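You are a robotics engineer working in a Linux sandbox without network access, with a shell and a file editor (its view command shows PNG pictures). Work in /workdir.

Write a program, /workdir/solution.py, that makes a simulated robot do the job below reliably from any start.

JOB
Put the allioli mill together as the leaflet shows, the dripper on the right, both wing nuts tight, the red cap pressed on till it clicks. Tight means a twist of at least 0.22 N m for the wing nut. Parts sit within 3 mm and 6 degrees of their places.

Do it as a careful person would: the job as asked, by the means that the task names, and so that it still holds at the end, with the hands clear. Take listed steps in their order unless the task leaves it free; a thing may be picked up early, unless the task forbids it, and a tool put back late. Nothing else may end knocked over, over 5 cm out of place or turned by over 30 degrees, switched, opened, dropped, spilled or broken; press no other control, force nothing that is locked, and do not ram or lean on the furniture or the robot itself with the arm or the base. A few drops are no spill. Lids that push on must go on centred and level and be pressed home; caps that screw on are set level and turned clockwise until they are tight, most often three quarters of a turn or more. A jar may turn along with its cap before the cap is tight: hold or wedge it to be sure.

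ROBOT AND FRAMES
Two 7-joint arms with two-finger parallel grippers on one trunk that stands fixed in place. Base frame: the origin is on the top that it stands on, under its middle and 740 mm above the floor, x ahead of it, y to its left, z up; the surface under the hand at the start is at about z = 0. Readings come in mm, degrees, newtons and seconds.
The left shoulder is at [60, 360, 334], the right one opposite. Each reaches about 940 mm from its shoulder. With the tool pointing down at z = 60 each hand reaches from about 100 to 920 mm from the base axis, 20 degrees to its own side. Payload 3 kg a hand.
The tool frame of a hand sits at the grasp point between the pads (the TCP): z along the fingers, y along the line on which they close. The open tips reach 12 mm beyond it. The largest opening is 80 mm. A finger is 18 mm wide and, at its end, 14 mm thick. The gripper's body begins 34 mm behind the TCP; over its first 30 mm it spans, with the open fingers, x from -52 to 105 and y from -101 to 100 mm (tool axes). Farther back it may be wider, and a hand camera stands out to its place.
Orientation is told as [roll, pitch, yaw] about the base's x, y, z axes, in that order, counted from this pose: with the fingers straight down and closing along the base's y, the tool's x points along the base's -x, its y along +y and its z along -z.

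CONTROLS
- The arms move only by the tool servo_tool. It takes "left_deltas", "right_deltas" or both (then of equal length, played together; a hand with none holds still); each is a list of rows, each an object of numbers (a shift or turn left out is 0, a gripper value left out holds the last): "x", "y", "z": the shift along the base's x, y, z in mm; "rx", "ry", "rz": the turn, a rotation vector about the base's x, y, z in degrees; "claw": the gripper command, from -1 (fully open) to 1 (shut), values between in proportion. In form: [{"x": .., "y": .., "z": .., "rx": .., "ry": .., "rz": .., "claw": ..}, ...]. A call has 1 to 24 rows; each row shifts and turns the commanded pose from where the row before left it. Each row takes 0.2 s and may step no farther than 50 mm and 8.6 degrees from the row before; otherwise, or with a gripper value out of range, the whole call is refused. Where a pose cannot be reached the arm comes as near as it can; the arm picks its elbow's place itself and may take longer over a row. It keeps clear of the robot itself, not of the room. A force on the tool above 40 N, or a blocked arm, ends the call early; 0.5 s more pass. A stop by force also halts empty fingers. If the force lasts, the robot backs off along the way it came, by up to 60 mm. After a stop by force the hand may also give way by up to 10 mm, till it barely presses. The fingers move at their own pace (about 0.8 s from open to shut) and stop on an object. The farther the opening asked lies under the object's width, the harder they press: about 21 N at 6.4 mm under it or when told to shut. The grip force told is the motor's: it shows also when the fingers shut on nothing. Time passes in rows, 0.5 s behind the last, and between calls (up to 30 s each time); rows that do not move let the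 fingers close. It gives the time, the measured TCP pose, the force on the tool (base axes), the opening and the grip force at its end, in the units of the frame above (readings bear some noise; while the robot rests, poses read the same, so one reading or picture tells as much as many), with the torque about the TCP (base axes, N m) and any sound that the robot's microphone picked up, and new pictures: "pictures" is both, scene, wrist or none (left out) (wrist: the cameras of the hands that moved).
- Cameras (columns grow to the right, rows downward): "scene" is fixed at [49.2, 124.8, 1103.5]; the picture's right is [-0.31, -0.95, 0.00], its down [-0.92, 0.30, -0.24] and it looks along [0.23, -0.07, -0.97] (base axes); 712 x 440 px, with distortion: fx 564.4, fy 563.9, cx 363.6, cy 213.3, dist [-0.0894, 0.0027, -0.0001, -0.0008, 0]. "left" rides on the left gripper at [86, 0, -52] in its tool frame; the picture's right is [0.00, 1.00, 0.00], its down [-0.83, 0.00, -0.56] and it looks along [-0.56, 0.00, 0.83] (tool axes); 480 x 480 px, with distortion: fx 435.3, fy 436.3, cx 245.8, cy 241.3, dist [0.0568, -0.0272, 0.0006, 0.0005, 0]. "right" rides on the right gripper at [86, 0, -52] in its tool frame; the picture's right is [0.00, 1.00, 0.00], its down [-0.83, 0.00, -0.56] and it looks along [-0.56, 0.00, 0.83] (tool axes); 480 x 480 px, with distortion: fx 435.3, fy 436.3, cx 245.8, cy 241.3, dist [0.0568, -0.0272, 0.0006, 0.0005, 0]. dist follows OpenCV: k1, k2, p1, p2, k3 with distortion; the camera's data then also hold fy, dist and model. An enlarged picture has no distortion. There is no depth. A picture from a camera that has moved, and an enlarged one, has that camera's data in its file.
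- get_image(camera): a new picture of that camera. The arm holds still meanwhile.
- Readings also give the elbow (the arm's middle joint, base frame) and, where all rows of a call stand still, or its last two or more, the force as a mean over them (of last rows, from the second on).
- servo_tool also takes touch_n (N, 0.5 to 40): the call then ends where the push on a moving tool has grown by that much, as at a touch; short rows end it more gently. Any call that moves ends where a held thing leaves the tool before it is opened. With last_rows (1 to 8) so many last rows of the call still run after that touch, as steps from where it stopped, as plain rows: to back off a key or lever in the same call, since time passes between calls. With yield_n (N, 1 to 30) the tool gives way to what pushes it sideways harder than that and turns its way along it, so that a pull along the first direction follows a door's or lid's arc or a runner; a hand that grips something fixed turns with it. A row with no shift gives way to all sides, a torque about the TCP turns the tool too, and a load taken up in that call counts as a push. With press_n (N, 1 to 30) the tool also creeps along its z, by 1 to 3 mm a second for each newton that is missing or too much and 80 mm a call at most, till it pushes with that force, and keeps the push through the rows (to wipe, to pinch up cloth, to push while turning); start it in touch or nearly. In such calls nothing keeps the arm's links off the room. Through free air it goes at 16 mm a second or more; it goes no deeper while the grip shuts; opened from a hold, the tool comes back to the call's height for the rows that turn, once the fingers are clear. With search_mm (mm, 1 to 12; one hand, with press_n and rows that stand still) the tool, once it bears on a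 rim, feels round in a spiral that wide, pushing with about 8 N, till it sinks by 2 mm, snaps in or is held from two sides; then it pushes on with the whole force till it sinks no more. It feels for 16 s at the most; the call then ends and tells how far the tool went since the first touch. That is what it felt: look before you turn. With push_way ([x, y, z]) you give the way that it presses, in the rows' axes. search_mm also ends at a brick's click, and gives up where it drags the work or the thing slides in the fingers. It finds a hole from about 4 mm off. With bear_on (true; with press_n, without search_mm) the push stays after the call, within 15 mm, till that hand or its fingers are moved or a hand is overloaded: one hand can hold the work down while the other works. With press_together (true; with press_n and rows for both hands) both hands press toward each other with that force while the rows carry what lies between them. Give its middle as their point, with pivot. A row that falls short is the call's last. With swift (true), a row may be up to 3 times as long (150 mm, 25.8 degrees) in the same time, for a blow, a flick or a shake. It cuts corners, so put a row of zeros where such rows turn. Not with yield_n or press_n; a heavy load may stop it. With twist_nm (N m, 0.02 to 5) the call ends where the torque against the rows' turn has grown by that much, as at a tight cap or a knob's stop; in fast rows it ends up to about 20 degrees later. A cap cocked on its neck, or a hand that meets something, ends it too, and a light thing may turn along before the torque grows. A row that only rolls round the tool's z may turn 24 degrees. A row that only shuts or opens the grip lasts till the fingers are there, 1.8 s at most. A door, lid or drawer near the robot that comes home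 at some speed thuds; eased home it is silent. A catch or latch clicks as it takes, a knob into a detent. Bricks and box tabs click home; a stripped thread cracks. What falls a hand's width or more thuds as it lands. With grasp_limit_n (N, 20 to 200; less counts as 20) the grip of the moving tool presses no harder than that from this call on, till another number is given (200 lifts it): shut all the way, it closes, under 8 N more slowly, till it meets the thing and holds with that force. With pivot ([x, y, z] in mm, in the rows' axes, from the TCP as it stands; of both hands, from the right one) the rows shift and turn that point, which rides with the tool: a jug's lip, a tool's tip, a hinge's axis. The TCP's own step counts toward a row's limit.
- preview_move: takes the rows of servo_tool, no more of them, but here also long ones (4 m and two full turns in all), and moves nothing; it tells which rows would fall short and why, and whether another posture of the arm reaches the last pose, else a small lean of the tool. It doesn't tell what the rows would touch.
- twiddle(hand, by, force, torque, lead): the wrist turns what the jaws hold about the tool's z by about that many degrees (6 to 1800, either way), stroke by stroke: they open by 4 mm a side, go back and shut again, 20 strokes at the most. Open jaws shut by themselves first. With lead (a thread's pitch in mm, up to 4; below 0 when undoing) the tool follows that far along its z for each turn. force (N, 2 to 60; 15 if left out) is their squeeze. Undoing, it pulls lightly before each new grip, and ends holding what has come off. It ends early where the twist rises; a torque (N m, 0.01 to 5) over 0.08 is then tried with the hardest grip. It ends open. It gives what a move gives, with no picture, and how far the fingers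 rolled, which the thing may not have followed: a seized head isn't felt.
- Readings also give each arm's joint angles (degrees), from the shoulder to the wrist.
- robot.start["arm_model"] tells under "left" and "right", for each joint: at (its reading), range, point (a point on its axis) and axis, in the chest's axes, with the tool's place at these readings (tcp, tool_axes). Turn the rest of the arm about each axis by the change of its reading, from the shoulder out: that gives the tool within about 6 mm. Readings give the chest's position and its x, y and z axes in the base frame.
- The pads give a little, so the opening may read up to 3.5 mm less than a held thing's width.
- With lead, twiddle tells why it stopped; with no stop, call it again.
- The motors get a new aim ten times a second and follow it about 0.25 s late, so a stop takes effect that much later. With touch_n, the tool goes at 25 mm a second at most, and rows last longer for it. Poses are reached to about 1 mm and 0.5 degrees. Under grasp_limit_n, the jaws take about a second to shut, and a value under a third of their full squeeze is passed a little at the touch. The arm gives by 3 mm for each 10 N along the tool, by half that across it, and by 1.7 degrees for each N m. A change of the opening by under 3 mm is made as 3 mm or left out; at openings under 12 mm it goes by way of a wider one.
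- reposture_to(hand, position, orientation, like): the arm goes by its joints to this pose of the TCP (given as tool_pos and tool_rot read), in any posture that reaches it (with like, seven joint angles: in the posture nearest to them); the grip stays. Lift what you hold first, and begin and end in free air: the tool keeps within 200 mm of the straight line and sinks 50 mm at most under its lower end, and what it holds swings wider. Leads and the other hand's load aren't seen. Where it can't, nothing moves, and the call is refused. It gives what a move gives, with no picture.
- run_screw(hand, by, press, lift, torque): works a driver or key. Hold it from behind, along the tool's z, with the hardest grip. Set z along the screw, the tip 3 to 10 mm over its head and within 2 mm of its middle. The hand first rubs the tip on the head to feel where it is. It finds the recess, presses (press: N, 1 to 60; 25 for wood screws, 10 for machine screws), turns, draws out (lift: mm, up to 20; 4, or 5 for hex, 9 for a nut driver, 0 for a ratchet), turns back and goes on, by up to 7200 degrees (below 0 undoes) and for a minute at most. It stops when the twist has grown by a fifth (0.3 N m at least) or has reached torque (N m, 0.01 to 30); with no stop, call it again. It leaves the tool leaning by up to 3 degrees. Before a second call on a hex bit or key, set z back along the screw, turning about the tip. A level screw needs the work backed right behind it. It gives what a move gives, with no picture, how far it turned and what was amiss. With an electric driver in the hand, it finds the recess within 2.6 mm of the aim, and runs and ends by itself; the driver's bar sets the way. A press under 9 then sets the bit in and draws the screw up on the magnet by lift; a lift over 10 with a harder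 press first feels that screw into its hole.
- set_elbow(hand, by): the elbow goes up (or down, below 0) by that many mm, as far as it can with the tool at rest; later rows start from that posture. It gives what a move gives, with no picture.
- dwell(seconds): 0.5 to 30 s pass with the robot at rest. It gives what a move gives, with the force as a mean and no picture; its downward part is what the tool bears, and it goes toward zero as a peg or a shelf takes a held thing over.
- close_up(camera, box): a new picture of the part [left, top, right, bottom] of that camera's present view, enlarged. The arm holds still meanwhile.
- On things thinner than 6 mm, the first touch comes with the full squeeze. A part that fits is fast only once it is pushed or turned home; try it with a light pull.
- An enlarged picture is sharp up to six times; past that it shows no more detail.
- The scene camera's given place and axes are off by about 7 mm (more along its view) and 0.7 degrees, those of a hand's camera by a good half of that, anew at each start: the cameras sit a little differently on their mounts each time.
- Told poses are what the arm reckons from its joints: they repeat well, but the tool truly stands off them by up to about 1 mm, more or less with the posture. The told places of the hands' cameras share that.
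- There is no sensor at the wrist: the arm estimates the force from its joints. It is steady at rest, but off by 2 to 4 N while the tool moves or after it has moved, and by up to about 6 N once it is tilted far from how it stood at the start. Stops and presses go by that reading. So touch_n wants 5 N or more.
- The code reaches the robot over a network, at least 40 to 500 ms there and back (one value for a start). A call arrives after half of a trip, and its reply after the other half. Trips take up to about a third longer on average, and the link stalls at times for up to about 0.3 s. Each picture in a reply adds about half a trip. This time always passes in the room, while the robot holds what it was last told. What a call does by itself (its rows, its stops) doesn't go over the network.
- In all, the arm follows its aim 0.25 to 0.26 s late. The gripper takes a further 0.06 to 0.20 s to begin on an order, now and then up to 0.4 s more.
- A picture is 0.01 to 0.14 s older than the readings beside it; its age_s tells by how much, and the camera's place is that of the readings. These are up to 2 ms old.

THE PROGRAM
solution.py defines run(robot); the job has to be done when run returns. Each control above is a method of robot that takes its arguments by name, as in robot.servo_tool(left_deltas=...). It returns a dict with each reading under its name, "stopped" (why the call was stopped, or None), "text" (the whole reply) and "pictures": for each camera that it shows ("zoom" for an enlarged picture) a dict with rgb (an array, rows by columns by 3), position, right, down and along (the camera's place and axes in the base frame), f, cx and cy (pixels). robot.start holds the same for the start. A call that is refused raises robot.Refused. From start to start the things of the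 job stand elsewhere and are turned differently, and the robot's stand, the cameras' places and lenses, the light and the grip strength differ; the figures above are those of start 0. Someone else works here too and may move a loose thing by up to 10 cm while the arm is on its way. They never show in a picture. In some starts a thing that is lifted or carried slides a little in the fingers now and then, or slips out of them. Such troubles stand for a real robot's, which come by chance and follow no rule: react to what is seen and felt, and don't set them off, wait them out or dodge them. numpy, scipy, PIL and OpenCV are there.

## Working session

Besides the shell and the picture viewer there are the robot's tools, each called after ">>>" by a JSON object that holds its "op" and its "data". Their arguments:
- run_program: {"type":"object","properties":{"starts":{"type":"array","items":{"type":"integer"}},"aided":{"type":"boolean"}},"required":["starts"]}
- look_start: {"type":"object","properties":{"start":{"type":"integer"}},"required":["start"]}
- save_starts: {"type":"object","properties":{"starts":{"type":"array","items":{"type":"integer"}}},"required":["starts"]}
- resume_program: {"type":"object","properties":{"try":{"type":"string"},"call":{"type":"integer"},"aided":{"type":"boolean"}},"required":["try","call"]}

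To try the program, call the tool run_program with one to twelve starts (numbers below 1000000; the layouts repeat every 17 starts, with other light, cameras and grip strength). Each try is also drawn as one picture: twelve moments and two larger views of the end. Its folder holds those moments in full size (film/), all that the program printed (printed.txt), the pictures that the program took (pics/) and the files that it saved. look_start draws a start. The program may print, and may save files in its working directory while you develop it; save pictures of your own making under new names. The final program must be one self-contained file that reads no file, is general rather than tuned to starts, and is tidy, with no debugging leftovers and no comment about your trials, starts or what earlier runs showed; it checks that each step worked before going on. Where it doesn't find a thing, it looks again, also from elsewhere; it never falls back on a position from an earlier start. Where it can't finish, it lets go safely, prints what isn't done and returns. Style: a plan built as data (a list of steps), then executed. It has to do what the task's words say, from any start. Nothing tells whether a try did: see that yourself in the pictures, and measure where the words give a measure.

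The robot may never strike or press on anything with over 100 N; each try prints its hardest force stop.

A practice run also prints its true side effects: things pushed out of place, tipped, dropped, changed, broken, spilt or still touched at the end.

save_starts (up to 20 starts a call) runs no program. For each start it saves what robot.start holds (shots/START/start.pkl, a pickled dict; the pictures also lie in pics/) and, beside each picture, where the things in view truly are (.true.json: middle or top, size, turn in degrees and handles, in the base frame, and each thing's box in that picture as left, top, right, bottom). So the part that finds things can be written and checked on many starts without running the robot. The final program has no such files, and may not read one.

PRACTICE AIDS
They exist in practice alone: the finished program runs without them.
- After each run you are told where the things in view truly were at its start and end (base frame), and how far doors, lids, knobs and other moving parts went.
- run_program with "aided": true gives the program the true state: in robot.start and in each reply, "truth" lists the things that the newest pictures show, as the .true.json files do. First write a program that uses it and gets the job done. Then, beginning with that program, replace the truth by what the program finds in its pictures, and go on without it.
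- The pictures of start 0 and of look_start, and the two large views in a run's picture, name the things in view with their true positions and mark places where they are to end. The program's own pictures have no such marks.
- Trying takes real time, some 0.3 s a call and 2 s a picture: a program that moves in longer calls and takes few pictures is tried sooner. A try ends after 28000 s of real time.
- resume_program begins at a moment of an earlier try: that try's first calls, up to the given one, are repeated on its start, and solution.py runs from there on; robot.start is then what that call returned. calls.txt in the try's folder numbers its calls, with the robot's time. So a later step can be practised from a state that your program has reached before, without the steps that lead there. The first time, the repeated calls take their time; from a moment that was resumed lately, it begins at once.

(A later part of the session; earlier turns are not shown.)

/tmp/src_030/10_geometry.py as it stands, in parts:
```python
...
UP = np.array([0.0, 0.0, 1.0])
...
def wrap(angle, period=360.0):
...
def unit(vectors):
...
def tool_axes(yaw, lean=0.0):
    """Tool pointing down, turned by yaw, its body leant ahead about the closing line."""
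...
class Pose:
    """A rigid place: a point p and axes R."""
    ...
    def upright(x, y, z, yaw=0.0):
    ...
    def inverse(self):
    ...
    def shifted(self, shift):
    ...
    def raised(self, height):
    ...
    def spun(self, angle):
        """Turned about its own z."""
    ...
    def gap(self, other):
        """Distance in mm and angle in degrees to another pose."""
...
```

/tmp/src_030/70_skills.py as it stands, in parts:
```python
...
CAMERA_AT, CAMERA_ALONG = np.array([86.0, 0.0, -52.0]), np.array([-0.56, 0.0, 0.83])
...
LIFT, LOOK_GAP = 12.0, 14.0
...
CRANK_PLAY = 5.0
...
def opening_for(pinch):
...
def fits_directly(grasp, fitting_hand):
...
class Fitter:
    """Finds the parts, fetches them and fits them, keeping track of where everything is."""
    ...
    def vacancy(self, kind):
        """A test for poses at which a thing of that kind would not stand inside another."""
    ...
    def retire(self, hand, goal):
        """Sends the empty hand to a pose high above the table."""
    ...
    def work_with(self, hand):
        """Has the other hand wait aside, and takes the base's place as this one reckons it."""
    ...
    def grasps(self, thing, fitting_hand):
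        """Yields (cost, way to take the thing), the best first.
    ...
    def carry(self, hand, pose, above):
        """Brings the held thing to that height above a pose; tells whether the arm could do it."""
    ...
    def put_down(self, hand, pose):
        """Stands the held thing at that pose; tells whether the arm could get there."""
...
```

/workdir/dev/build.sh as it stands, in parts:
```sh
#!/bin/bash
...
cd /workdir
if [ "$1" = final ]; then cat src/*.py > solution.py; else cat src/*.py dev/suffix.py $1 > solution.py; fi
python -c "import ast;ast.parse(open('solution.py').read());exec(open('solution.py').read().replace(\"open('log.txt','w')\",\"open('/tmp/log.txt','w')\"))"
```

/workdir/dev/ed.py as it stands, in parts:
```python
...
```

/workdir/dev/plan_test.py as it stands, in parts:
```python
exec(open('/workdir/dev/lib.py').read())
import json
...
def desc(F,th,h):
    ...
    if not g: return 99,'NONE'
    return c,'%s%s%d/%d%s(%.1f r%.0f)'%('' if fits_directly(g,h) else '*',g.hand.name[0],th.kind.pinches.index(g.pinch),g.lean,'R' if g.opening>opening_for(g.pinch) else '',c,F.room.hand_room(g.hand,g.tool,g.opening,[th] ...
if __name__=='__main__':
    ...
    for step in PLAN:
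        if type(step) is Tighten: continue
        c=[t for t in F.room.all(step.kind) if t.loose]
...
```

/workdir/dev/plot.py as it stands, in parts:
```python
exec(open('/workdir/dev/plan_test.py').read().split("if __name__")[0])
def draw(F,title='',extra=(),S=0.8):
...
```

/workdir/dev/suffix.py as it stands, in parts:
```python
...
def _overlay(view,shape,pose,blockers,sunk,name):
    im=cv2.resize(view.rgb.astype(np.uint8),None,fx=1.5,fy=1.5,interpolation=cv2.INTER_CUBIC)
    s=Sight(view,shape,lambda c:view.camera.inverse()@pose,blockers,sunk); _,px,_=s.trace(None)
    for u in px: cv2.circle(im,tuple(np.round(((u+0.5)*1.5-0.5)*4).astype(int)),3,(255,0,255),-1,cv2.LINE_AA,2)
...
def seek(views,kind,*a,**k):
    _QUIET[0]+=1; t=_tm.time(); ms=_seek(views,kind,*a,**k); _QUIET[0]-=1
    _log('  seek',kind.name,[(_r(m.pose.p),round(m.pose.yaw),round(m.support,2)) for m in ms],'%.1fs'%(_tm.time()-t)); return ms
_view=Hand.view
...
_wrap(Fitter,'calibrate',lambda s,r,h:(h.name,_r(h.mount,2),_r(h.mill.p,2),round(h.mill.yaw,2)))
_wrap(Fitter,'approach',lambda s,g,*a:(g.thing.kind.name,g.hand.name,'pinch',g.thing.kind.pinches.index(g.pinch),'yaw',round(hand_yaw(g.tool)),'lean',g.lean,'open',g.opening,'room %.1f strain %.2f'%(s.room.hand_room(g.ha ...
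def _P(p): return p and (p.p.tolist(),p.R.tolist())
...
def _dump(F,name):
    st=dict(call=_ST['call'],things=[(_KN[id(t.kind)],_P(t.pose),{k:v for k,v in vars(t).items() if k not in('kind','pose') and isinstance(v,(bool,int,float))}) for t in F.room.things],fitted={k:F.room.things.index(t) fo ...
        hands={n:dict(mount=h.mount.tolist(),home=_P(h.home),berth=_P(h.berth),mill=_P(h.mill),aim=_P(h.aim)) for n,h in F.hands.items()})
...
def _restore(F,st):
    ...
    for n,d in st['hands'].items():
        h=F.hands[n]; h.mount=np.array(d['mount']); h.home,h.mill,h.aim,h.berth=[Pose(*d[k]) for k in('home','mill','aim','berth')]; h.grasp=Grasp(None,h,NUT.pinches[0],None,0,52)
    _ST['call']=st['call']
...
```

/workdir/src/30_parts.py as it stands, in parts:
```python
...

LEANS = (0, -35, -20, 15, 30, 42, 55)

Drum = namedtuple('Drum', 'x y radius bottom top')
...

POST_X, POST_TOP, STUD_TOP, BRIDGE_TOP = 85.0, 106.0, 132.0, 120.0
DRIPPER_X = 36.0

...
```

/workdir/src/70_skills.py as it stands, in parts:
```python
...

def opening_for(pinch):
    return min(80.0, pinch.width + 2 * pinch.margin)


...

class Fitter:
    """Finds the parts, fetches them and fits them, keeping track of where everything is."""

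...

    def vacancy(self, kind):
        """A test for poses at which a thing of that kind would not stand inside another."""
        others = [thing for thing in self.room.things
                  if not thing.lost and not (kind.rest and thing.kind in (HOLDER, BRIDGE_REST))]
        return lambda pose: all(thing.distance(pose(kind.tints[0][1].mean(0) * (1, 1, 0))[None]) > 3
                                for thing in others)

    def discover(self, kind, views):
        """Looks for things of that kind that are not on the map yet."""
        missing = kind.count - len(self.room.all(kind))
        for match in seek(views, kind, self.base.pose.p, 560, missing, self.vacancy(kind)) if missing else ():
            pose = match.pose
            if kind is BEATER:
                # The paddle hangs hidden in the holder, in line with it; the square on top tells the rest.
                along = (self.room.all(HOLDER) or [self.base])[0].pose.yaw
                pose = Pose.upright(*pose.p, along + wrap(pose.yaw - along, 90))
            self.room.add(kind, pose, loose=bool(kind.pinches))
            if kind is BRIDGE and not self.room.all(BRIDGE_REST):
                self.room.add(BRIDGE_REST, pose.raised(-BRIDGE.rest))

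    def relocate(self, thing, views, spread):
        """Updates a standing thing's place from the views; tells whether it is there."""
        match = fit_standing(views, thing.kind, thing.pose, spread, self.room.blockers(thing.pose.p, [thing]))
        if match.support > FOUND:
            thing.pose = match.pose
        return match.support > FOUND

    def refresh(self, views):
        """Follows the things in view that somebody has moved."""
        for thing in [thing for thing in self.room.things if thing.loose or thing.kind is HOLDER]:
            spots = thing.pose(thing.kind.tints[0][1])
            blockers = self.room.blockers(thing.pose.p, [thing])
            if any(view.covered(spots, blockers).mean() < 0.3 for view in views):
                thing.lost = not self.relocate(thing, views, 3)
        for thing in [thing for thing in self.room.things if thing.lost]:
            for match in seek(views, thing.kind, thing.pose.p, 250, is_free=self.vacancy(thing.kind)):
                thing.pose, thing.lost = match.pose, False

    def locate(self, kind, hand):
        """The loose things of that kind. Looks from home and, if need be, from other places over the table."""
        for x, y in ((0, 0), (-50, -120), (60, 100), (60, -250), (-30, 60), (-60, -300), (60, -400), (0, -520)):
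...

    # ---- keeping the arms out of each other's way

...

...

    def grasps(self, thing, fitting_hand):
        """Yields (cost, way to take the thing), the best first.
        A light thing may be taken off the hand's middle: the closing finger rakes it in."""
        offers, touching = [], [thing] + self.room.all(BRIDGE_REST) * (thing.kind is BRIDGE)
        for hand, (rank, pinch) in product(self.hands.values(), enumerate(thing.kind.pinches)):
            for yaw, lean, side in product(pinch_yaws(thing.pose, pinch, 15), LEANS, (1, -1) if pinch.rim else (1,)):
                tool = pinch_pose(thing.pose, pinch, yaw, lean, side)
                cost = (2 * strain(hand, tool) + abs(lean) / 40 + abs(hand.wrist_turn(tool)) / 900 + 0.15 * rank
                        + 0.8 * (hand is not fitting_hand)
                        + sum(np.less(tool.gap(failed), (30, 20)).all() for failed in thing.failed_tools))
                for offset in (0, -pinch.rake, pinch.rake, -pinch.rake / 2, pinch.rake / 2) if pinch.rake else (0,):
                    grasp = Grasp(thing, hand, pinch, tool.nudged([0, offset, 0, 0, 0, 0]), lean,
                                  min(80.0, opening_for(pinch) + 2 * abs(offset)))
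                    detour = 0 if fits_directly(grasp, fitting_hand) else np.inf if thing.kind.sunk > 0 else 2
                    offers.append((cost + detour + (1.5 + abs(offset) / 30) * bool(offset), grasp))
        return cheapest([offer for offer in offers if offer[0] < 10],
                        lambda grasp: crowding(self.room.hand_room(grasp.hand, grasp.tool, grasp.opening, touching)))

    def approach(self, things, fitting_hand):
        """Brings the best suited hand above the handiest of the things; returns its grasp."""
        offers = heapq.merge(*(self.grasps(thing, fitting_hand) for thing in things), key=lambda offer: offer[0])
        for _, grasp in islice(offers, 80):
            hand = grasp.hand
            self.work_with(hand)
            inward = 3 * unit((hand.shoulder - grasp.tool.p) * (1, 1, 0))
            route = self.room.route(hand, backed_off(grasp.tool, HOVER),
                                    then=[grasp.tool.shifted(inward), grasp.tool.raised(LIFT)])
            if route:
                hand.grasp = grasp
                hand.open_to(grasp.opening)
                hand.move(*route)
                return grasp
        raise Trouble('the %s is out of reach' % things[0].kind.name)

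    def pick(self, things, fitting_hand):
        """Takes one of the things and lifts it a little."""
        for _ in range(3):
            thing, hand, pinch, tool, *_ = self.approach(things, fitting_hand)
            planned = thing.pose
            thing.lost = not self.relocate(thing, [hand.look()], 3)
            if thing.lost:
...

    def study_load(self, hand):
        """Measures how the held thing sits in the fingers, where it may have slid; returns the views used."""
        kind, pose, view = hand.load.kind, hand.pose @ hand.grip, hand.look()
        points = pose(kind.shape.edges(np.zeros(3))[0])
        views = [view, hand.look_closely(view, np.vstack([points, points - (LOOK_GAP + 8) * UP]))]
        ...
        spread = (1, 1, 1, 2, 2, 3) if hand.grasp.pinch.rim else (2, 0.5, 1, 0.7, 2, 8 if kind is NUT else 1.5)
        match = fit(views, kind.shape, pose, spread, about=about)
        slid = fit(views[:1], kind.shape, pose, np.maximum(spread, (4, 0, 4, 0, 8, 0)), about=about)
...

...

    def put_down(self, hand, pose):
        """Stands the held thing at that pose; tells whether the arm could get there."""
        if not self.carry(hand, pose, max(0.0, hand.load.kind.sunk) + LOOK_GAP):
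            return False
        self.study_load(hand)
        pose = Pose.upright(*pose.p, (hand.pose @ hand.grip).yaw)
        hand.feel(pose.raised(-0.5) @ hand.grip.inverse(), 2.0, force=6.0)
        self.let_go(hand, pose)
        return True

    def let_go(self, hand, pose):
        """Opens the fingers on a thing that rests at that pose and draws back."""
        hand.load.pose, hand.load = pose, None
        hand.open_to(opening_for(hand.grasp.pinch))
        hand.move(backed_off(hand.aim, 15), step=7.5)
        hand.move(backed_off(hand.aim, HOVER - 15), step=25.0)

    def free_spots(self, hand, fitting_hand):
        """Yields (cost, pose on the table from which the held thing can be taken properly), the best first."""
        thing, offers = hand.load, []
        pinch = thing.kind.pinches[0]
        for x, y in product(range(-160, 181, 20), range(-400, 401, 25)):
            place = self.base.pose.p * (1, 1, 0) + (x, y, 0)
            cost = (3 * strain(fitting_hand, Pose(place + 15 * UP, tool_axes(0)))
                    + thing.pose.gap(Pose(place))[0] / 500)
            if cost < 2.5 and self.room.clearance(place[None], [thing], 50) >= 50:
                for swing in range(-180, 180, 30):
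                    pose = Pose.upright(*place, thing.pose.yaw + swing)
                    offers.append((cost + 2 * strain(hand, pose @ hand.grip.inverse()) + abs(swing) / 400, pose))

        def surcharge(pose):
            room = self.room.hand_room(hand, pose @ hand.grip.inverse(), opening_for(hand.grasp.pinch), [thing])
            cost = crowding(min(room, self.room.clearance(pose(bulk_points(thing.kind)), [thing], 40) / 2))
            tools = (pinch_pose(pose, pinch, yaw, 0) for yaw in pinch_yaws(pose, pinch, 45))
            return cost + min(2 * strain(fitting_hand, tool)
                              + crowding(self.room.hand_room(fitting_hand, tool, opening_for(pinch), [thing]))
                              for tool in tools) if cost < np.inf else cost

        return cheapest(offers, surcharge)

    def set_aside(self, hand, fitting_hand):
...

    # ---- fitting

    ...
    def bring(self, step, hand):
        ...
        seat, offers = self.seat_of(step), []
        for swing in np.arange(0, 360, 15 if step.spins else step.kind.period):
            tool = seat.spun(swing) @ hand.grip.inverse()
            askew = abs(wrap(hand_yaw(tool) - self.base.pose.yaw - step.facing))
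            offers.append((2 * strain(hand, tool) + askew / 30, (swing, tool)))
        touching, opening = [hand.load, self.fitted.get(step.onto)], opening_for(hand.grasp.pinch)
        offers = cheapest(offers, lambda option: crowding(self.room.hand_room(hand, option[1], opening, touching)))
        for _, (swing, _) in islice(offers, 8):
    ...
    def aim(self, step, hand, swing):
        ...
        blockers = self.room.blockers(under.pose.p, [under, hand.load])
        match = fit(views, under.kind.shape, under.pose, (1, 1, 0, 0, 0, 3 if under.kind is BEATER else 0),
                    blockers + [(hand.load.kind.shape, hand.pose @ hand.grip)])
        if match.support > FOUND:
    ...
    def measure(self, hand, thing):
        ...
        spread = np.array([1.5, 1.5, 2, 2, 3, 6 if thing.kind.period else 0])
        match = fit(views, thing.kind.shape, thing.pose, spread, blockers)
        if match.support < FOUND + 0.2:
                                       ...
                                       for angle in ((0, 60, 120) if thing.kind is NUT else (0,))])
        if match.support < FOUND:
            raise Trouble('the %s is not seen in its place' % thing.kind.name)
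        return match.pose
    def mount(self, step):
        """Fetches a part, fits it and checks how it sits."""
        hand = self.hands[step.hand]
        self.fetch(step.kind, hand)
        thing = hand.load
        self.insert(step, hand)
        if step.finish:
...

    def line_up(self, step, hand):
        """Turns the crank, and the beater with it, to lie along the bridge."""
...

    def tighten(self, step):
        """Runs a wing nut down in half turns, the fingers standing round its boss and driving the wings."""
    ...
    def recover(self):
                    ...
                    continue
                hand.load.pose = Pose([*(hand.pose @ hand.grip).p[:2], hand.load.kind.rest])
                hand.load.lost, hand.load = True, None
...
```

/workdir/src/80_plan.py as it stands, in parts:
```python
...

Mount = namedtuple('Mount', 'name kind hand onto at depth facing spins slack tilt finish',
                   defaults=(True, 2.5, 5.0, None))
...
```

```bash
cd /workdir; cat > /tmp/e2.py <<'E'
exec(open('/workdir/dev/ed.py').read())
sub(K,"LEANS = (0, -35, -20, 15, 30, 42, 55)\n","")
between(K,"def opening_for","class Fitter",'''def serves(grasp, fitting_hand):
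    """Whether the thing can be fitted or turned up in that grasp, without being put down first."""
    kind = grasp.thing.kind
    return grasp.lean in grasp.pinch.leans and bool(grasp.hand is fitting_hand or kind.lying or kind.sunk > 0)


''')
between(K,"    def vacancy","    # ---- keeping the arms",'''    def vacancy(self, kind):
        """A test for poses at which a thing of that kind would rest on something and not inside anything."""
        others = [thing for thing in self.room.things
                  if not thing.lost and not (kind.rest and thing.kind in (HOLDER, BRIDGE_REST))]

        def is_free(pose):
            foot = pose(kind.tints[0][1].mean(0) * (1, 1, 0))[None]
            return (all(thing.distance(foot + 5 * UP) > 3 for thing in others)
                    and (pose.p[2] in (0, kind.rest) or any(thing.distance(foot) < 1.5 for thing in others)))

        return is_free

    def discover(self, kind, views):
        """Looks for things of that kind that are not on the map yet."""
        missing = kind.count - len(self.room.all(kind))
        if not missing:
            return
        for match in seek(views, kind, self.base.pose.p, 560, kind.rest, missing, self.vacancy(kind)):
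            thing = self.room.add(kind, match.pose, loose=bool(kind.pinches))
            if kind is BEATER:
                # Its turn hardly shows from afar; the paddle hangs in line with the holder.
                thing.pose = Pose.upright(*match.pose.p, (self.room.all(HOLDER) or [self.base])[0].pose.yaw)
            if kind is BRIDGE:
                self.room.add(BRIDGE_REST, match.pose.raised(-BRIDGE.rest))

    def relocate(self, thing, view, spread, close_by=False):
        """Updates a resting thing's place from the view; tells whether it is there."""
        kind = thing.kind if close_by else thing.kind._replace(guesses=())
        match = fit_turned([view], kind, thing.pose, resting_spread(kind, spread),
                           self.room.blockers(thing.pose.p, [thing]), kind.sunk)
        if match.support > FOUND:
            thing.pose = match.pose
        return match.support > FOUND

    def identify(self, thing, view):
        """The (kind, match) that best shows a lost thing, however it lies and whatever it lies on, or None."""
        part = part_of(thing.kind)
        kinds = [lying(part, *attitude) for attitude in part.falls.attitudes] if part.falls else []
        cases = list(product(kinds + [part] * (part.sunk < 0), (0, BASE_TOP, BRIDGE_TOP)))
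        if part.rest or not cases:
            cases.append((part, part.rest))
        found = [(kind, match) for kind, height in cases
                 for match in seek([view], kind, view.camera.p, 330, height, is_free=self.vacancy(kind))]
        if thing.seat:
            match = fit_turned([view], part, thing.seat, (6, 6, 4, 6, 6, 8 if part.period else 0),
                               self.room.blockers(thing.seat.p, [thing]), part.sunk)
            found.append((part, with_colours(match, [view], part._replace(tints=part.tints[:1]))))
        return max((case for case in found if case[1].support > FOUND), key=lambda case: case[1].support, default=None)

    def search(self, thing, hand, view):
        """Looks for a lost thing in the view, and makes sure of it in an enlarged picture."""
        found = self.identify(thing, view)
        found = found and self.identify(thing, hand.look_closely(view, found[1].pose(found[0].shape.points)))
        if found:
            thing.become(found[0], found[1].pose)
        thing.lost = not found

    def refresh(self, hand, view):
        """Follows the things in view that have moved."""
        for thing in [thing for thing in self.room.things if thing.loose or thing.kind is HOLDER]:
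            spots, blockers = thing.pose(thing.kind.tints[0][1]), self.room.blockers(thing.pose.p, [thing])
            if not thing.lost and view.covered(spots, blockers).mean() < 0.3:
                thing.lost = not self.relocate(thing, view, 3)
        for thing in [thing for thing in self.room.things if thing.lost]:
            self.search(thing, hand, view)

    def lookouts(self, near):
        """Hands and their poses that overlook the whole table between them, those near a point first."""
        return sorted(((hand, hand.home.shifted((x, y * hand.side, 0)))
                       for hand, x, y in product(self.hands.values(), (-60, 80), (120, -80, -260))),
                      key=lambda lookout: np.linalg.norm(lookout[1](CAMERA_AT) - near))

    def locate(self, kind, fitting_hand):
        """The loose things of that kind. Looks from home and, while any is missing, from other places."""
        near = next((thing.pose.p for thing in self.room.all(kind) if thing.lost), fitting_hand.home.p)
        for hand, lookout in [(fitting_hand, fitting_hand.home)] + self.lookouts(near):
            self.work_with(hand)
            self.retire(hand, lookout)
            view = hand.look()
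            self.refresh(hand, view)
            self.discover(kind, [view])
            things = [thing for thing in self.room.all(kind) if thing.loose and not thing.lost]
            if things and not any(thing.lost for thing in self.room.all(kind)):
                break
        if not things:
            raise Trouble('the %s was not found' % kind.name)
        return things

''')
between(K,"    def grasps","    def study_load",'''    def grasps(self, thing, fitting_hand):
        """Yields (cost, way to take the thing), the best first.
        A light thing may be taken off the hand's middle: the closing finger rakes it in."""
        offers, touching = [], [thing] + self.room.all(BRIDGE_REST) * (thing.kind is BRIDGE)
        for hand, (rank, pinch) in product(self.hands.values(), enumerate(thing.kind.pinches)):
            for yaw, lean, side in product(pinch.yaws or range(0, 360, 15), LEANS, (1, -1) if pinch.rim else (1,)):
                grasp = Grasp(thing, hand, pinch, yaw, lean, side)
                tool = grasp.tool
                cost = (2 * strain(hand, tool) + abs(lean) / 40 + abs(hand.wrist_turn(tool)) / 900 + 0.15 * rank
                        + 0.8 * (hand is not fitting_hand) + (3 if thing.kind.lying else 2) * (not serves(grasp, fitting_hand))
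                        + sum(np.less(tool.gap(failed), (30, 20)).all() for failed in thing.failed_tools))
                for offset in np.array([0, -1, 1, -0.5, 0.5]) * pinch.rake if pinch.rake else (0,):
                    offers.append((cost + (1.5 + abs(offset) / 30) * bool(offset), grasp._replace(offset=offset)))
        return cheapest([offer for offer in offers if offer[0] < 10],
                        lambda grasp: crowding(self.room.hand_room(grasp.hand, grasp.tool, grasp.opening, touching)))

    def approach(self, things, fitting_hand):
        """Brings the best suited hand above the handiest of the things; returns its grasp."""
        offers = heapq.merge(*(self.grasps(thing, fitting_hand) for thing in things), key=lambda offer: offer[0])
        for _, grasp in islice(offers, 80):
            hand, tool = grasp.hand, grasp.tool
            self.work_with(hand)
            inward = 3 * unit((hand.shoulder - tool.p) * (1, 1, 0))
            route = self.room.route(hand, backed_off(tool, HOVER), then=[tool.shifted(inward), tool.raised(LIFT)])
            if route:
                hand.grasp = grasp
                hand.open_to(grasp.opening)
                hand.move(*route)
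                return grasp
        raise Trouble('the %s is out of reach' % things[0].kind.name)

    def hover(self, things, fitting_hand):
        """Approaches one of the things until a look from close by bears the grasp out; returns that grasp."""
        for _ in range(4):
            grasp = self.approach(things, fitting_hand)
            thing, planned, view = grasp.thing, grasp.tool, grasp.hand.look()
            if not self.relocate(thing, view, 3, close_by=True):
                thing.failed_tools.append(planned)
                thing.lost = True
                self.search(thing, grasp.hand, view)
            elif np.less(planned.gap(grasp.tool), (3.5, 5)).all():
                return grasp
            if thing.lost:
                break
        raise Trouble('the %s is not where it was' % thing.kind.name)

    def pick(self, grasp):
        """Takes the thing under the hand and lifts it a little."""
        thing, hand, pinch = grasp[:3]
        thing.failed_tools.append(grasp.tool)
        hand.feel(backed_off(grasp.tool, 40), 5.0)
        if hand.feel(grasp.tool, 5.0) and hand.pose.gap(grasp.tool)[0] > 2.5:
            raise Trouble('the fingers met something beside the %s' % thing.kind.name)
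        self.relocate(thing, hand.look(), 1)
        hand.settle(grasp.tool)
        hand.open_to(0)
        if not hand.has_grip():
            raise Trouble('the %s is not between the fingers' % thing.kind.name)
        thing.failed_tools.pop()
        hand.load, hand.grasp, hand.grip = thing, grasp._replace(offset=0.0), hand.pose.inverse() @ thing.pose
        if not pinch.rim:
            hand.grip.p[1] -= hand.grip([pinch.at, 0, pinch.height])[1]
        hand.move(hand.aim.raised(LIFT), step=6.0)

    def turn_up(self, hand):
        """Reckons the fallen part in the hand as turned up, as far as the hand can lean the other way.
        One that cannot stand on the table is turned right up and fitted in the same grasp."""
        thing, grasp = hand.load, hand.grasp
        part, attitude, tilt, spin = thing.kind.lying
        direct = part.sunk > 0 and tilt < 120
        swing = tilt if direct else min(tilt, max(abs(grasp.lean - lean) for lean in LEANS))
        lean = grasp.lean - np.sign(grasp.lean) * swing
        thing.become(part if swing == tilt else lying(part, tilt - swing, spin), thing.pose)
        hand.grip = hand.grip @ attitude @ (thing.kind.lying.pose.inverse() if thing.kind.lying else Pose())
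        hand.grasp = grasp._replace(lean=lean, pinch=grasp.pinch._replace(leans=(lean,) * direct))

''')
sub(K,"points = pose(kind.shape.edges(np.zeros(3))[0])","points = pose(kind.shape.points)")
sub(K,"        match = fit(views, kind.shape, pose, spread, about=about)","        match = fit_turned(views, kind, pose, spread, about=about)")
between(K,"    def put_down","    # ---- fitting",'''    def put_down(self, hand, pose):
        """Stands the held thing at that pose; tells whether the arm could get there."""
        thing = hand.load
        if not self.carry(hand, pose, max(0.0, thing.kind.sunk) + LOOK_GAP):
            return False
        hand.feel(pose.raised(-0.5) @ hand.grip.inverse(), 2.0, force=6.0)
        self.let_go(hand, pose)
        thing.lost = bool(thing.kind.lying)
        return True

    def let_go(self, hand, pose):
        """Opens the fingers on a thing that rests at that pose and draws back."""
        hand.load.pose, hand.load = pose, None
        hand.open_to(hand.grasp.opening)
        hand.move(backed_off(hand.aim, 15), step=7.5)
        hand.move(backed_off(hand.aim, HOVER - 15), step=25.0)

    def free_spots(self, hand, fitting_hand):
        """Yields (cost, pose on the table from which the held thing can be taken properly), the best first."""
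        thing, offers = hand.load, []
        pinch = thing.kind.pinches[0]
        next_grasps = [Grasp(thing, fitting_hand, pinch, yaw, pinch.leans[0])
                       for yaw in pinch.yaws or range(0, 360, 45)]
        for x, y in product(range(-160, 181, 20), range(-400, 401, 25)):
            place = self.base.pose.p * (1, 1, 0) + (x, y, 0)
            cost = (3 * strain(fitting_hand, Pose(place + 15 * UP, tool_axes(0)))
                    + thing.pose.gap(Pose(place))[0] / 500)
            if cost < 2.5 and self.room.clearance(place[None], [thing], 50) >= 50:
                for swing in range(0, 360, 30):
                    pose = Pose.upright(*place, thing.pose.yaw + swing)
                    tool = pose @ hand.grip.inverse()
                    offers.append((cost + 2 * strain(hand, tool) + hand.aim.gap(tool)[1] / 400, pose))

        def surcharge(pose):
            room = self.room.hand_room(hand, pose @ hand.grip.inverse(), hand.grasp.opening, [thing])
            cost = crowding(min(room, self.room.clearance(pose(bulk_points(thing.kind)), [thing], 40) / 2))
            return cost if cost == np.inf else cost + min(
                2 * strain(fitting_hand, grasp.tool_at(pose))
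                + crowding(self.room.hand_room(fitting_hand, grasp.tool_at(pose), grasp.opening, [thing]))
                for grasp in next_grasps)

        return cheapest(offers, surcharge)

    def set_aside(self, hand, fitting_hand):
        """Puts the held thing down where it is easy to take."""
        if not any(self.put_down(hand, pose) for _, pose in islice(self.free_spots(hand, fitting_hand), 20)):
            raise Trouble('there is no free spot for the %s' % hand.load.kind.name)

    def fetch(self, kind, fitting_hand):
        """Returns the hand that now holds a loose thing of that kind the way that it is fitted."""
        for _ in range(6):
            for hand in self.hands.values():
                if hand.load and hand.load.kind.lying and serves(hand.grasp, fitting_hand):
                    self.turn_up(hand)
                if hand.load and serves(hand.grasp, fitting_hand):
                    return hand
                if hand.load:
                    self.set_aside(hand, fitting_hand)
            self.pick(self.hover(self.locate(kind, fitting_hand), fitting_hand))
        raise Trouble('the %s cannot be taken upright' % kind.name)

''')
sub(K,'''        for swing in np.arange(0, 360, 15 if step.spins else step.kind.period):
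            tool''','''        for swing in range(0, 360, 15 if step.twirl < np.inf else step.kind.period):
            tool''')
sub(K,'''            offers.append((2 * strain(hand, tool) + askew / 30, (swing, tool)))
        touching, opening = [hand.load, self.fitted.get(step.onto)], opening_for(hand.grasp.pinch)
''','''            twirl = step.twirl if swing % (step.kind.period or 360) else 0
            offers.append((2 * strain(hand, tool) + askew / 30 + twirl, (swing, tool)))
        touching, opening = [hand.load, self.fitted.get(step.onto)], hand.grasp.opening
''')
sub(K,'''        match = fit(views, under.kind.shape, under.pose, (1, 1, 0, 0, 0, 3 if under.kind is BEATER else 0),
                    blockers + [(hand.load.kind.shape, hand.pose @ hand.grip)])''','''        match = fit_turned(views, under.kind, under.pose, (1, 1, 0, 0, 0, 3 if under.kind is BEATER else 0),
                           blockers + [(hand.load.kind.shape, hand.pose @ hand.grip)])''')
between(K,"        match = fit(views, thing.kind.shape, thing.pose, spread, blockers)","        if match.support < FOUND:\n            raise Trouble('the %s is not seen in its place'",'''        match = fit_turned(views, thing.kind, thing.pose, spread, blockers)
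        if match.support < FOUND + 0.2:
            match = best_of([match, fit_turned(views, thing.kind, thing.pose, 3 * spread, blockers)])
''')
sub(K,'''        hand = self.hands[step.hand]
        self.fetch(step.kind, hand)
        thing = hand.load
''','''        hand = self.fetch(step.kind, self.hands[step.hand])
        thing = hand.load
        thing.seat = self.seat_of(step)
''')
between(K,"    def line_up","    def tighten",'''    def line_up(self, step):
        """Turns the crank, and the beater with it, until it lies along the bridge."""
        hand, crank = self.hands[step.hand], self.fitted[step.crank]
        grasp = hand.grasp = Grasp(crank, hand, CRANK.pinches[0], 180)
        for _ in range(3):
            hand.open_to(grasp.opening)
            hand.move(Pose(hand.aim.p, grasp.tool.R) if hand.pose.p[2] > grasp.tool.p[2] + 40 else hand.aim, backed_off(grasp.tool, HOVER), step=20.0)
            crank.pose = self.measure(hand, crank)
            error = wrap(self.base.pose.yaw - crank.pose.yaw)
            print('   CHECK crank', round(error, 1), round(crank.pose.tilt, 1))
            if abs(error) < 2.5:
                return
            hand.move(backed_off(grasp.tool, HOVER))
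            if hand.feel(grasp.tool, 5.0):
                raise Trouble('the fingers met something beside the crank')
            hand.open_to(0)
            for angle in (error + np.sign(error) * CRANK_PLAY, error):
                hand.move(grasp.tool_at(crank.pose.spun(angle)))
            crank.pose = crank.pose.spun(error)
        raise Trouble('the crank does not line up')

''')
sub(K,"hand.move(Pose(hand.aim.p, grasp.tool.R) if hand.pose.p[2] > grasp.tool.p[2] + 40 else hand.aim, backed_off(grasp.tool, HOVER), step=20.0)","hand.move(backed_off(grasp.tool, HOVER), step=20.0)")
sub(K,"                        + 0.8 * (hand is not fitting_hand) + (3 if thing.kind.lying else 2) * (not serves(grasp, fitting_hand))","                        + 0.8 * (hand is not fitting_hand) + detour * (not serves(grasp, fitting_hand))")
sub(K,"* (thing.kind is BRIDGE)\n","* (thing.kind is BRIDGE)\n        detour = 3 if thing.kind.lying else 2\n")
sub(K,"hand.load.pose = Pose([*(hand.pose @ hand.grip).p[:2], hand.load.kind.rest])","hand.load.pose = Pose(hand.pose.p * (1, 1, 0))")
sub(P,"POST_X, POST_TOP, STUD_TOP, BRIDGE_TOP = 85.0, 106.0, 132.0, 120.0\nDRIPPER_X = 36.0","BASE_TOP, POST_TOP, BRIDGE_TOP, STUD_TOP = 16.0, 106.0, 120.0, 132.0\nPOST_X, DRIPPER_X = 85.0, 36.0")
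between(L,"Mount = namedtuple","def run",'''Mount = namedtuple('Mount', 'name kind hand onto at depth facing twirl slack tilt finish',
                   defaults=(0.0, 2.5, 5.0, None))
Mount.__doc__ = """Fit a part. onto, at: the part that takes it (None: the base) and the place on that;
depth: how far it goes on; facing: the hand's best yaw against the base; twirl: the cost of any other turn
than the leaflet's; slack: how far it may stand proud before the finish; tilt: how far it may lean afterwards."""
Tighten = namedtuple('Tighten', 'name nut hand')
LineUp = namedtuple('LineUp', 'name crank hand')
ACTIONS = {Mount: Fitter.mount, Tighten: Fitter.tighten, LineUp: Fitter.line_up}

PLAN = [
    Mount('mortar', MORTAR, 'left', None, (0, 0, 18), depth=7, facing=0),
    Mount('splash ring', RING, 'left', 'mortar', (0, 0, 55), depth=7, facing=0),
    Mount('bridge', BRIDGE, 'left', None, (0, 0, POST_TOP), depth=26, facing=0, twirl=np.inf),
    Mount('left wing nut', NUT, 'right', None, (-POST_X, 0, STUD_TOP - 6), depth=6, facing=90, slack=2, tilt=8),
    Tighten('left nut tight', 'left wing nut', 'right'),
    Mount('right wing nut', NUT, 'right', None, (POST_X, 0, STUD_TOP - 6), depth=6, facing=90, slack=2, tilt=8),
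    Tighten('right nut tight', 'right wing nut', 'right'),
    Mount('beater', BEATER, 'right', 'bridge', (0, 0, -69), depth=83, facing=135, twirl=6),
    Mount('dripper', DRIPPER, 'right', 'bridge', (DRIPPER_X, 0, -8), depth=22, facing=180, slack=3),
    Mount('dripper lid', LID, 'right', 'dripper', (0, 0, 55), depth=7, facing=180, slack=4, finish=Fitter.press_home),
    # The crank sags towards its knob until the cap holds it down.
    Mount('crank', CRANK, 'right', 'beater', (0, 0, 143), depth=21, facing=180, twirl=np.inf, tilt=10),
    Mount('red cap', CAP, 'right', 'beater', (0, 0, 154), depth=10, facing=180, slack=5, finish=Fitter.click_on),
    LineUp('crank to the left', 'crank', 'right'),
]


''')
E
python /tmp/e2.py; grep -n "relocate\|refresh\|seek(" src/*.py | cut -c1-140
```

```text
src/40_vision.py:284:def seek(views, kind, around, span, height=0.0, count=1, is_free=lambda pose: True):
src/70_skills.py:55:        for match in seek(views, LEAFLET, self.base.pose.p + (300, 0, 0), 260):
src/70_skills.py:65:            for match in seek([hand.look()], BASE, (x - 60, y), 240):
src/70_skills.py:106:        for match in seek(views, kind, self.base.pose.p, 560, kind.rest, missing, self.vacancy(kind)):
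src/70_skills.py:114:    def relocate(self, thing, view, spread, close_by=False):
src/70_skills.py:131:                 for match in seek([view], kind, view.camera.p, 330, height, is_free=self.vacancy(kind))]
src/70_skills.py:146:    def refresh(self, hand, view):
src/70_skills.py:151:                thing.lost = not self.relocate(thing, view, 3)
src/70_skills.py:168:            self.refresh(hand, view)
src/70_skills.py:241:            if not self.relocate(thing, view, 3, close_by=True):
src/70_skills.py:258:        self.relocate(thing, hand.look(), 1)
```

```bash
cd /workdir; python - <<'E'
exec(open('/workdir/dev/ed.py').read())
D='dev/suffix.py'
sub(D,"_KN[id(t.kind)]","_KN[id(part_of(t.kind))]")
sub(D,"Grasp(None,h,NUT.pinches[0],None,0,52)","Grasp(None,h,NUT.pinches[0])")
sub(D,"""    _log('  seek',kind.name,""","""    if not _QUIET[0]: _log('  seek',kind.name,""")
sub(D,"'pinch',g.thing.kind.pinches.index(g.pinch),","g.thing.kind.lying and g.thing.kind.lying[2:],'pinch',g.thing.kind.pinches.index(g.pinch),")
open('/workdir/'+D,'a').write('''_identify=Fitter.identify
def _idf(self,thing,view):
    t=_tm.time(); _QUIET[0]+=1; r=_identify(self,thing,view); _QUIET[0]-=1; _N[0]+=1; k=part_of(thing.kind)
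    w={'splash ring':'ring','dripper':'oil dripper'}.get(k.name,k.name.split()[-1])
    tr=[(x['centre'],x['foot_top_z'][0],x['yaw'],x['tilt']) for x in _ST['truth'] or [] if x['name'].endswith(w)]
    _pk.dump(dict(view=view.raw,table=view.table,part=_KN[id(k)],seat=_P(thing.seat),truth=tr,things=[(_KN[id(part_of(x.kind))],_P(x.pose)) for x in self.room.things if x is not thing and not x.lost]),open('i%03d.pkl'%_N[0],'wb'))
    if r: _overlay(view,r[0].shape,r[1].pose,(),-1,'i%03d.jpg'%_N[0])
    _log('  identify i%03d'%_N[0],k.name,r and (r[0].lying and r[0].lying[2:],_r(r[1].pose.p),round(r[1].pose.yaw),round(r[1].pose.tilt),round(float(r[1].support),2)),'%.0fs'%(_tm.time()-t),'true',tr); return r
Fitter.identify=_idf
''')
sub('dev/plan_test.py',"fits_directly(g,h)","serves(g,h)")
sub('dev/plan_test.py',"g.opening>opening_for(g.pinch)","g.offset")
sub('dev/lib.py',"s=Sight(view,shape","s=Sight(view,shape")
E
cat > dev/drops.py <<'E'
# drop test: opens the fingers at a random point of the carry
_DROP={'wing nut':1,'dripper lid':1,'crank':1,'red cap':1}
_SKIP_TIGHT=True
_RNG=np.random.default_rng()
_carry=Fitter.carry
def _dc(self,hand,pose,above):
    nm=hand.load.kind.name
    if _DROP.get(nm,0)>0:
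        tool=pose@hand.grip.inverse(); route=self.room.route(hand,tool.raised(above),then=[tool])
        if route:
            _DROP[nm]-=1
            way=hand.way(route,30.0,8.0); k=int(_RNG.integers(min(3,len(way)-1),len(way)))
            rows=rows_through(way[:k+1]); rows[-1]['claw']=claw_row(min(80,hand.opening+25))['claw']
            hand.play(rows,way[k]); hand.open_to(min(80,hand.opening+25)); hand.play([{'z':0.0}]*5,hand.aim)
            _log('  DROPPED',nm,'at',_r(hand.pose.p)); raise Trouble('test drop')
    return _carry(self,hand,pose,above)
Fitter.carry=_dc
if _SKIP_TIGHT: PLAN=[s for s in PLAN if type(s) is not Tighten]
E
dev/build.sh dev/drops.py && time python dev/plan_test.py; python - <<'E'
exec(open('/workdir/dev/lib.py').read())
for k in (NUT,CAP,LID,CRANK,DRIPPER,BEATER):
    for a in k.falls.attitudes:
        t=time.time(); l=lying(k,*a); print(k.name,a,l.shape.low.round(0),l.shape.high.round(0),[len(t[1]) for t in l.tints],round(l.pinches[0].height,1),len(l.pinches),'%.2f'%(time.time()-t))
E
```

```text
wing nut (90, 72) [-15. -19.  -1.] [ 9. 19. 18.] [49, 49, 51] 8.5 3 0.00
wing nut (90, 90) [-15. -20.  -1.] [ 9. 20. 18.] [51, 51, 52] 8.5 3 0.00
wing nut (90, 108) [-15. -19.  -1.] [ 9. 19. 18.] [49, 49, 51] 8.5 3 0.00
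wing nut (125, 90) [-17. -20.  -1.] [ 8. 20. 22.] [54, 54, 48] 5.8 3 0.00
red cap (90, 0) [-11. -10.  -1.] [ 8. 10. 19.] [43, 43, 43] 9.0 3 0.00
red cap (180, 0) [-10. -10.  -1.] [10. 10. 18.] [55, 55, 41] 7.0 3 0.00
dripper lid (140, 0) [-18. -21.  -1.] [17. 21. 31.] [56, 56, 52] 14.3 3 0.00
dripper lid (180, 0) [-21. -21.  -1.] [21. 21. 24.] [56, 56, 56] 14.5 2 0.00
crank (90, 90) [-29. -10.  -1.] [13. 61. 23.] [59, 59, 57] 10.9 2 0.01
crank (90, -90) [-29. -61.  -1.] [13. 10. 23.] [58, 58, 57] 10.9 2 0.01
crank (153, 0) [-67. -12.  -1.] [13. 12. 43.] [60, 60, 51] 13.9 2 0.01
dripper (66, 0) [-48. -21.  -1.] [19. 21. 46.] [56, 56, 58] 22.6 2 0.01
dripper (90, 0) [-52. -21.  -1.] [12. 21. 41.] [60, 60, 58] 20.0 2 0.01
dripper (180, 0) [-21. -21.  -1.] [21. 21. 63.] [56, 56, 56] 11.0 2 0.00
beater (80, 0) [-46. -22.  -1.] [40. 22. 44.] [57, 57, 54] 28.5 2 0.01
beater (103, 0) [-47. -22.  -1.] [39. 22. 44.] [58, 58, 54] 12.8 2 0.01Traceback (most recent call last):
  File "/workdir/dev/plan_test.py", line 23, in <module>
    c=[t for t in F.room.all(step.kind) if t.loose]
                             ^^^^^^^^^
AttributeError: 'LineUp' object has no attribute 'kind'

real	0m1.184s
user	0m1.350s
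sys	0m0.032s
```

```bash
cd /workdir; sed -i 's/if type(step) is Tighten: continue/if type(step) is not Mount: continue/' dev/plan_test.py; time python dev/plan_test.py
```

```text
0 ring:l0/42(1.6 r13) lid:r0/0(1.4 r22) cran:*r1/30(3.0 r21) cap:*r0/15(2.4 r25)
1 mort:l0/30(1.4 r12) nut:*l0/0(3.7 r25) nut:*r2/15(5.5 r4)<early *r2/15(2.7 r24)> lid:*l0/0(4.5 r19) cran:*r1/15(2.6 r20) cap:*r0/42(3.5 r21)
2 mort:l0/30(1.4 r12) nut:*r1/30(3.9 r8)<early *r1/30(3.3 r15)> nut:*l0/15(3.7 r24) lid:*r0/30(3.6 r11) cran:*r1/42(3.2 r20) cap:*r0/55(5.9 r5)
3 mort:l0/30(1.4 r12) ring:l0/42(2.1 r13) nut:*l1/15(4.5 r12)<early *l1/0(3.8 r16)> lid:*r0/30(2.8 r25) cran:*r1/15(3.3 r10) cap:*r0/42(3.2 r19)<early *r0/15(2.4 r19)>
4 nut:*l1/30(4.3 r13) nut:*l0/0(3.8 r22) lid:*r0/15(2.7 r17) cran:*r1/15(3.6 r8) cap:*r0/55(6.6 r5)
5 ring:l0/42(1.6 r13) nut:r0/0(5.3 r22)<early *r0/15(2.4 r22)> lid:*r0/30(2.8 r24) cran:*r1/15(2.5 r20) cap:*r0/30(2.8 r25)
6 nut:*l1/15(4.4 r12) nut:*l1/0R(6.2 r18)<early *r1/15(5.3 r4)> lid:*l0/-20(4.9 r22) cran:*r1/42(3.3 r20) cap:*r0/55(7.1 r5)
7 nut:r1/0(4.3 r10) nut:r2/0(2.9 r6) lid:r0/0(2.3 r5)<early r0/0(0.3 r18)> cap:*l0/-20(5.0 r19)
8 ring:l0/42(1.6 r13) nut:*l0/0(3.9 r17) cran:*r1/30(3.7 r11) cap:*r0/30(3.3 r14)
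9 nut:*l0/15(4.1 r13)<early *r0/30(3.3 r13)> nut:*l0/0(3.6 r23) lid:*r0/15(4.2 r10) cran:*l1/30(5.9 r18) cap:*r0/42(3.8 r11)
10 nut:*l2/-20(3.9 r20) nut:*r1/15(3.5 r16) lid:*l0/0(3.5 r24) cran:*r1/42(3.3 r20)
11 ring:l0/42(1.6 r13) nut:*r1/30(5.3 r5)<early *r1/30(3.0 r22)> lid:r0/0(2.1 r25) cran:*r1/30(2.9 r21) cap:*r0/15(2.4 r25)
12 ring:l0/30(1.4 r20) nut:*l1/15(4.3 r21)<early *r0/30(3.7 r13)> nut:*l1/0(5.0 r9) lid:*r0/30(3.9 r7) cap:*l0/-20(4.2 r25)<early *r0/42(3.2 r20)>
13 nut:*r0/15(6.1 r3)<early *r0/30(3.5 r12)> lid:*r0/30(3.3 r14) cran:*r1/42(3.2 r20) cap:*r0/-20(2.8 r17)
14 nut:*r0/15(2.5 r21)<early r1/0(0.3 r21)> lid:*r0/15(2.4 r25) cran:*r1/30(2.9 r21)
15 nut:*r1/30(4.3 r7) lid:*l0/0(3.7 r22) cran:*r1/55(3.9 r17) cap:*r0/15(3.4 r9)
16 nut:*l0/0(3.6 r20) lid:*r0/15(3.0 r14) cap:*r0/30(3.3 r15)
real	0m22.856s
user	0m22.981s
sys	0m0.048s
```

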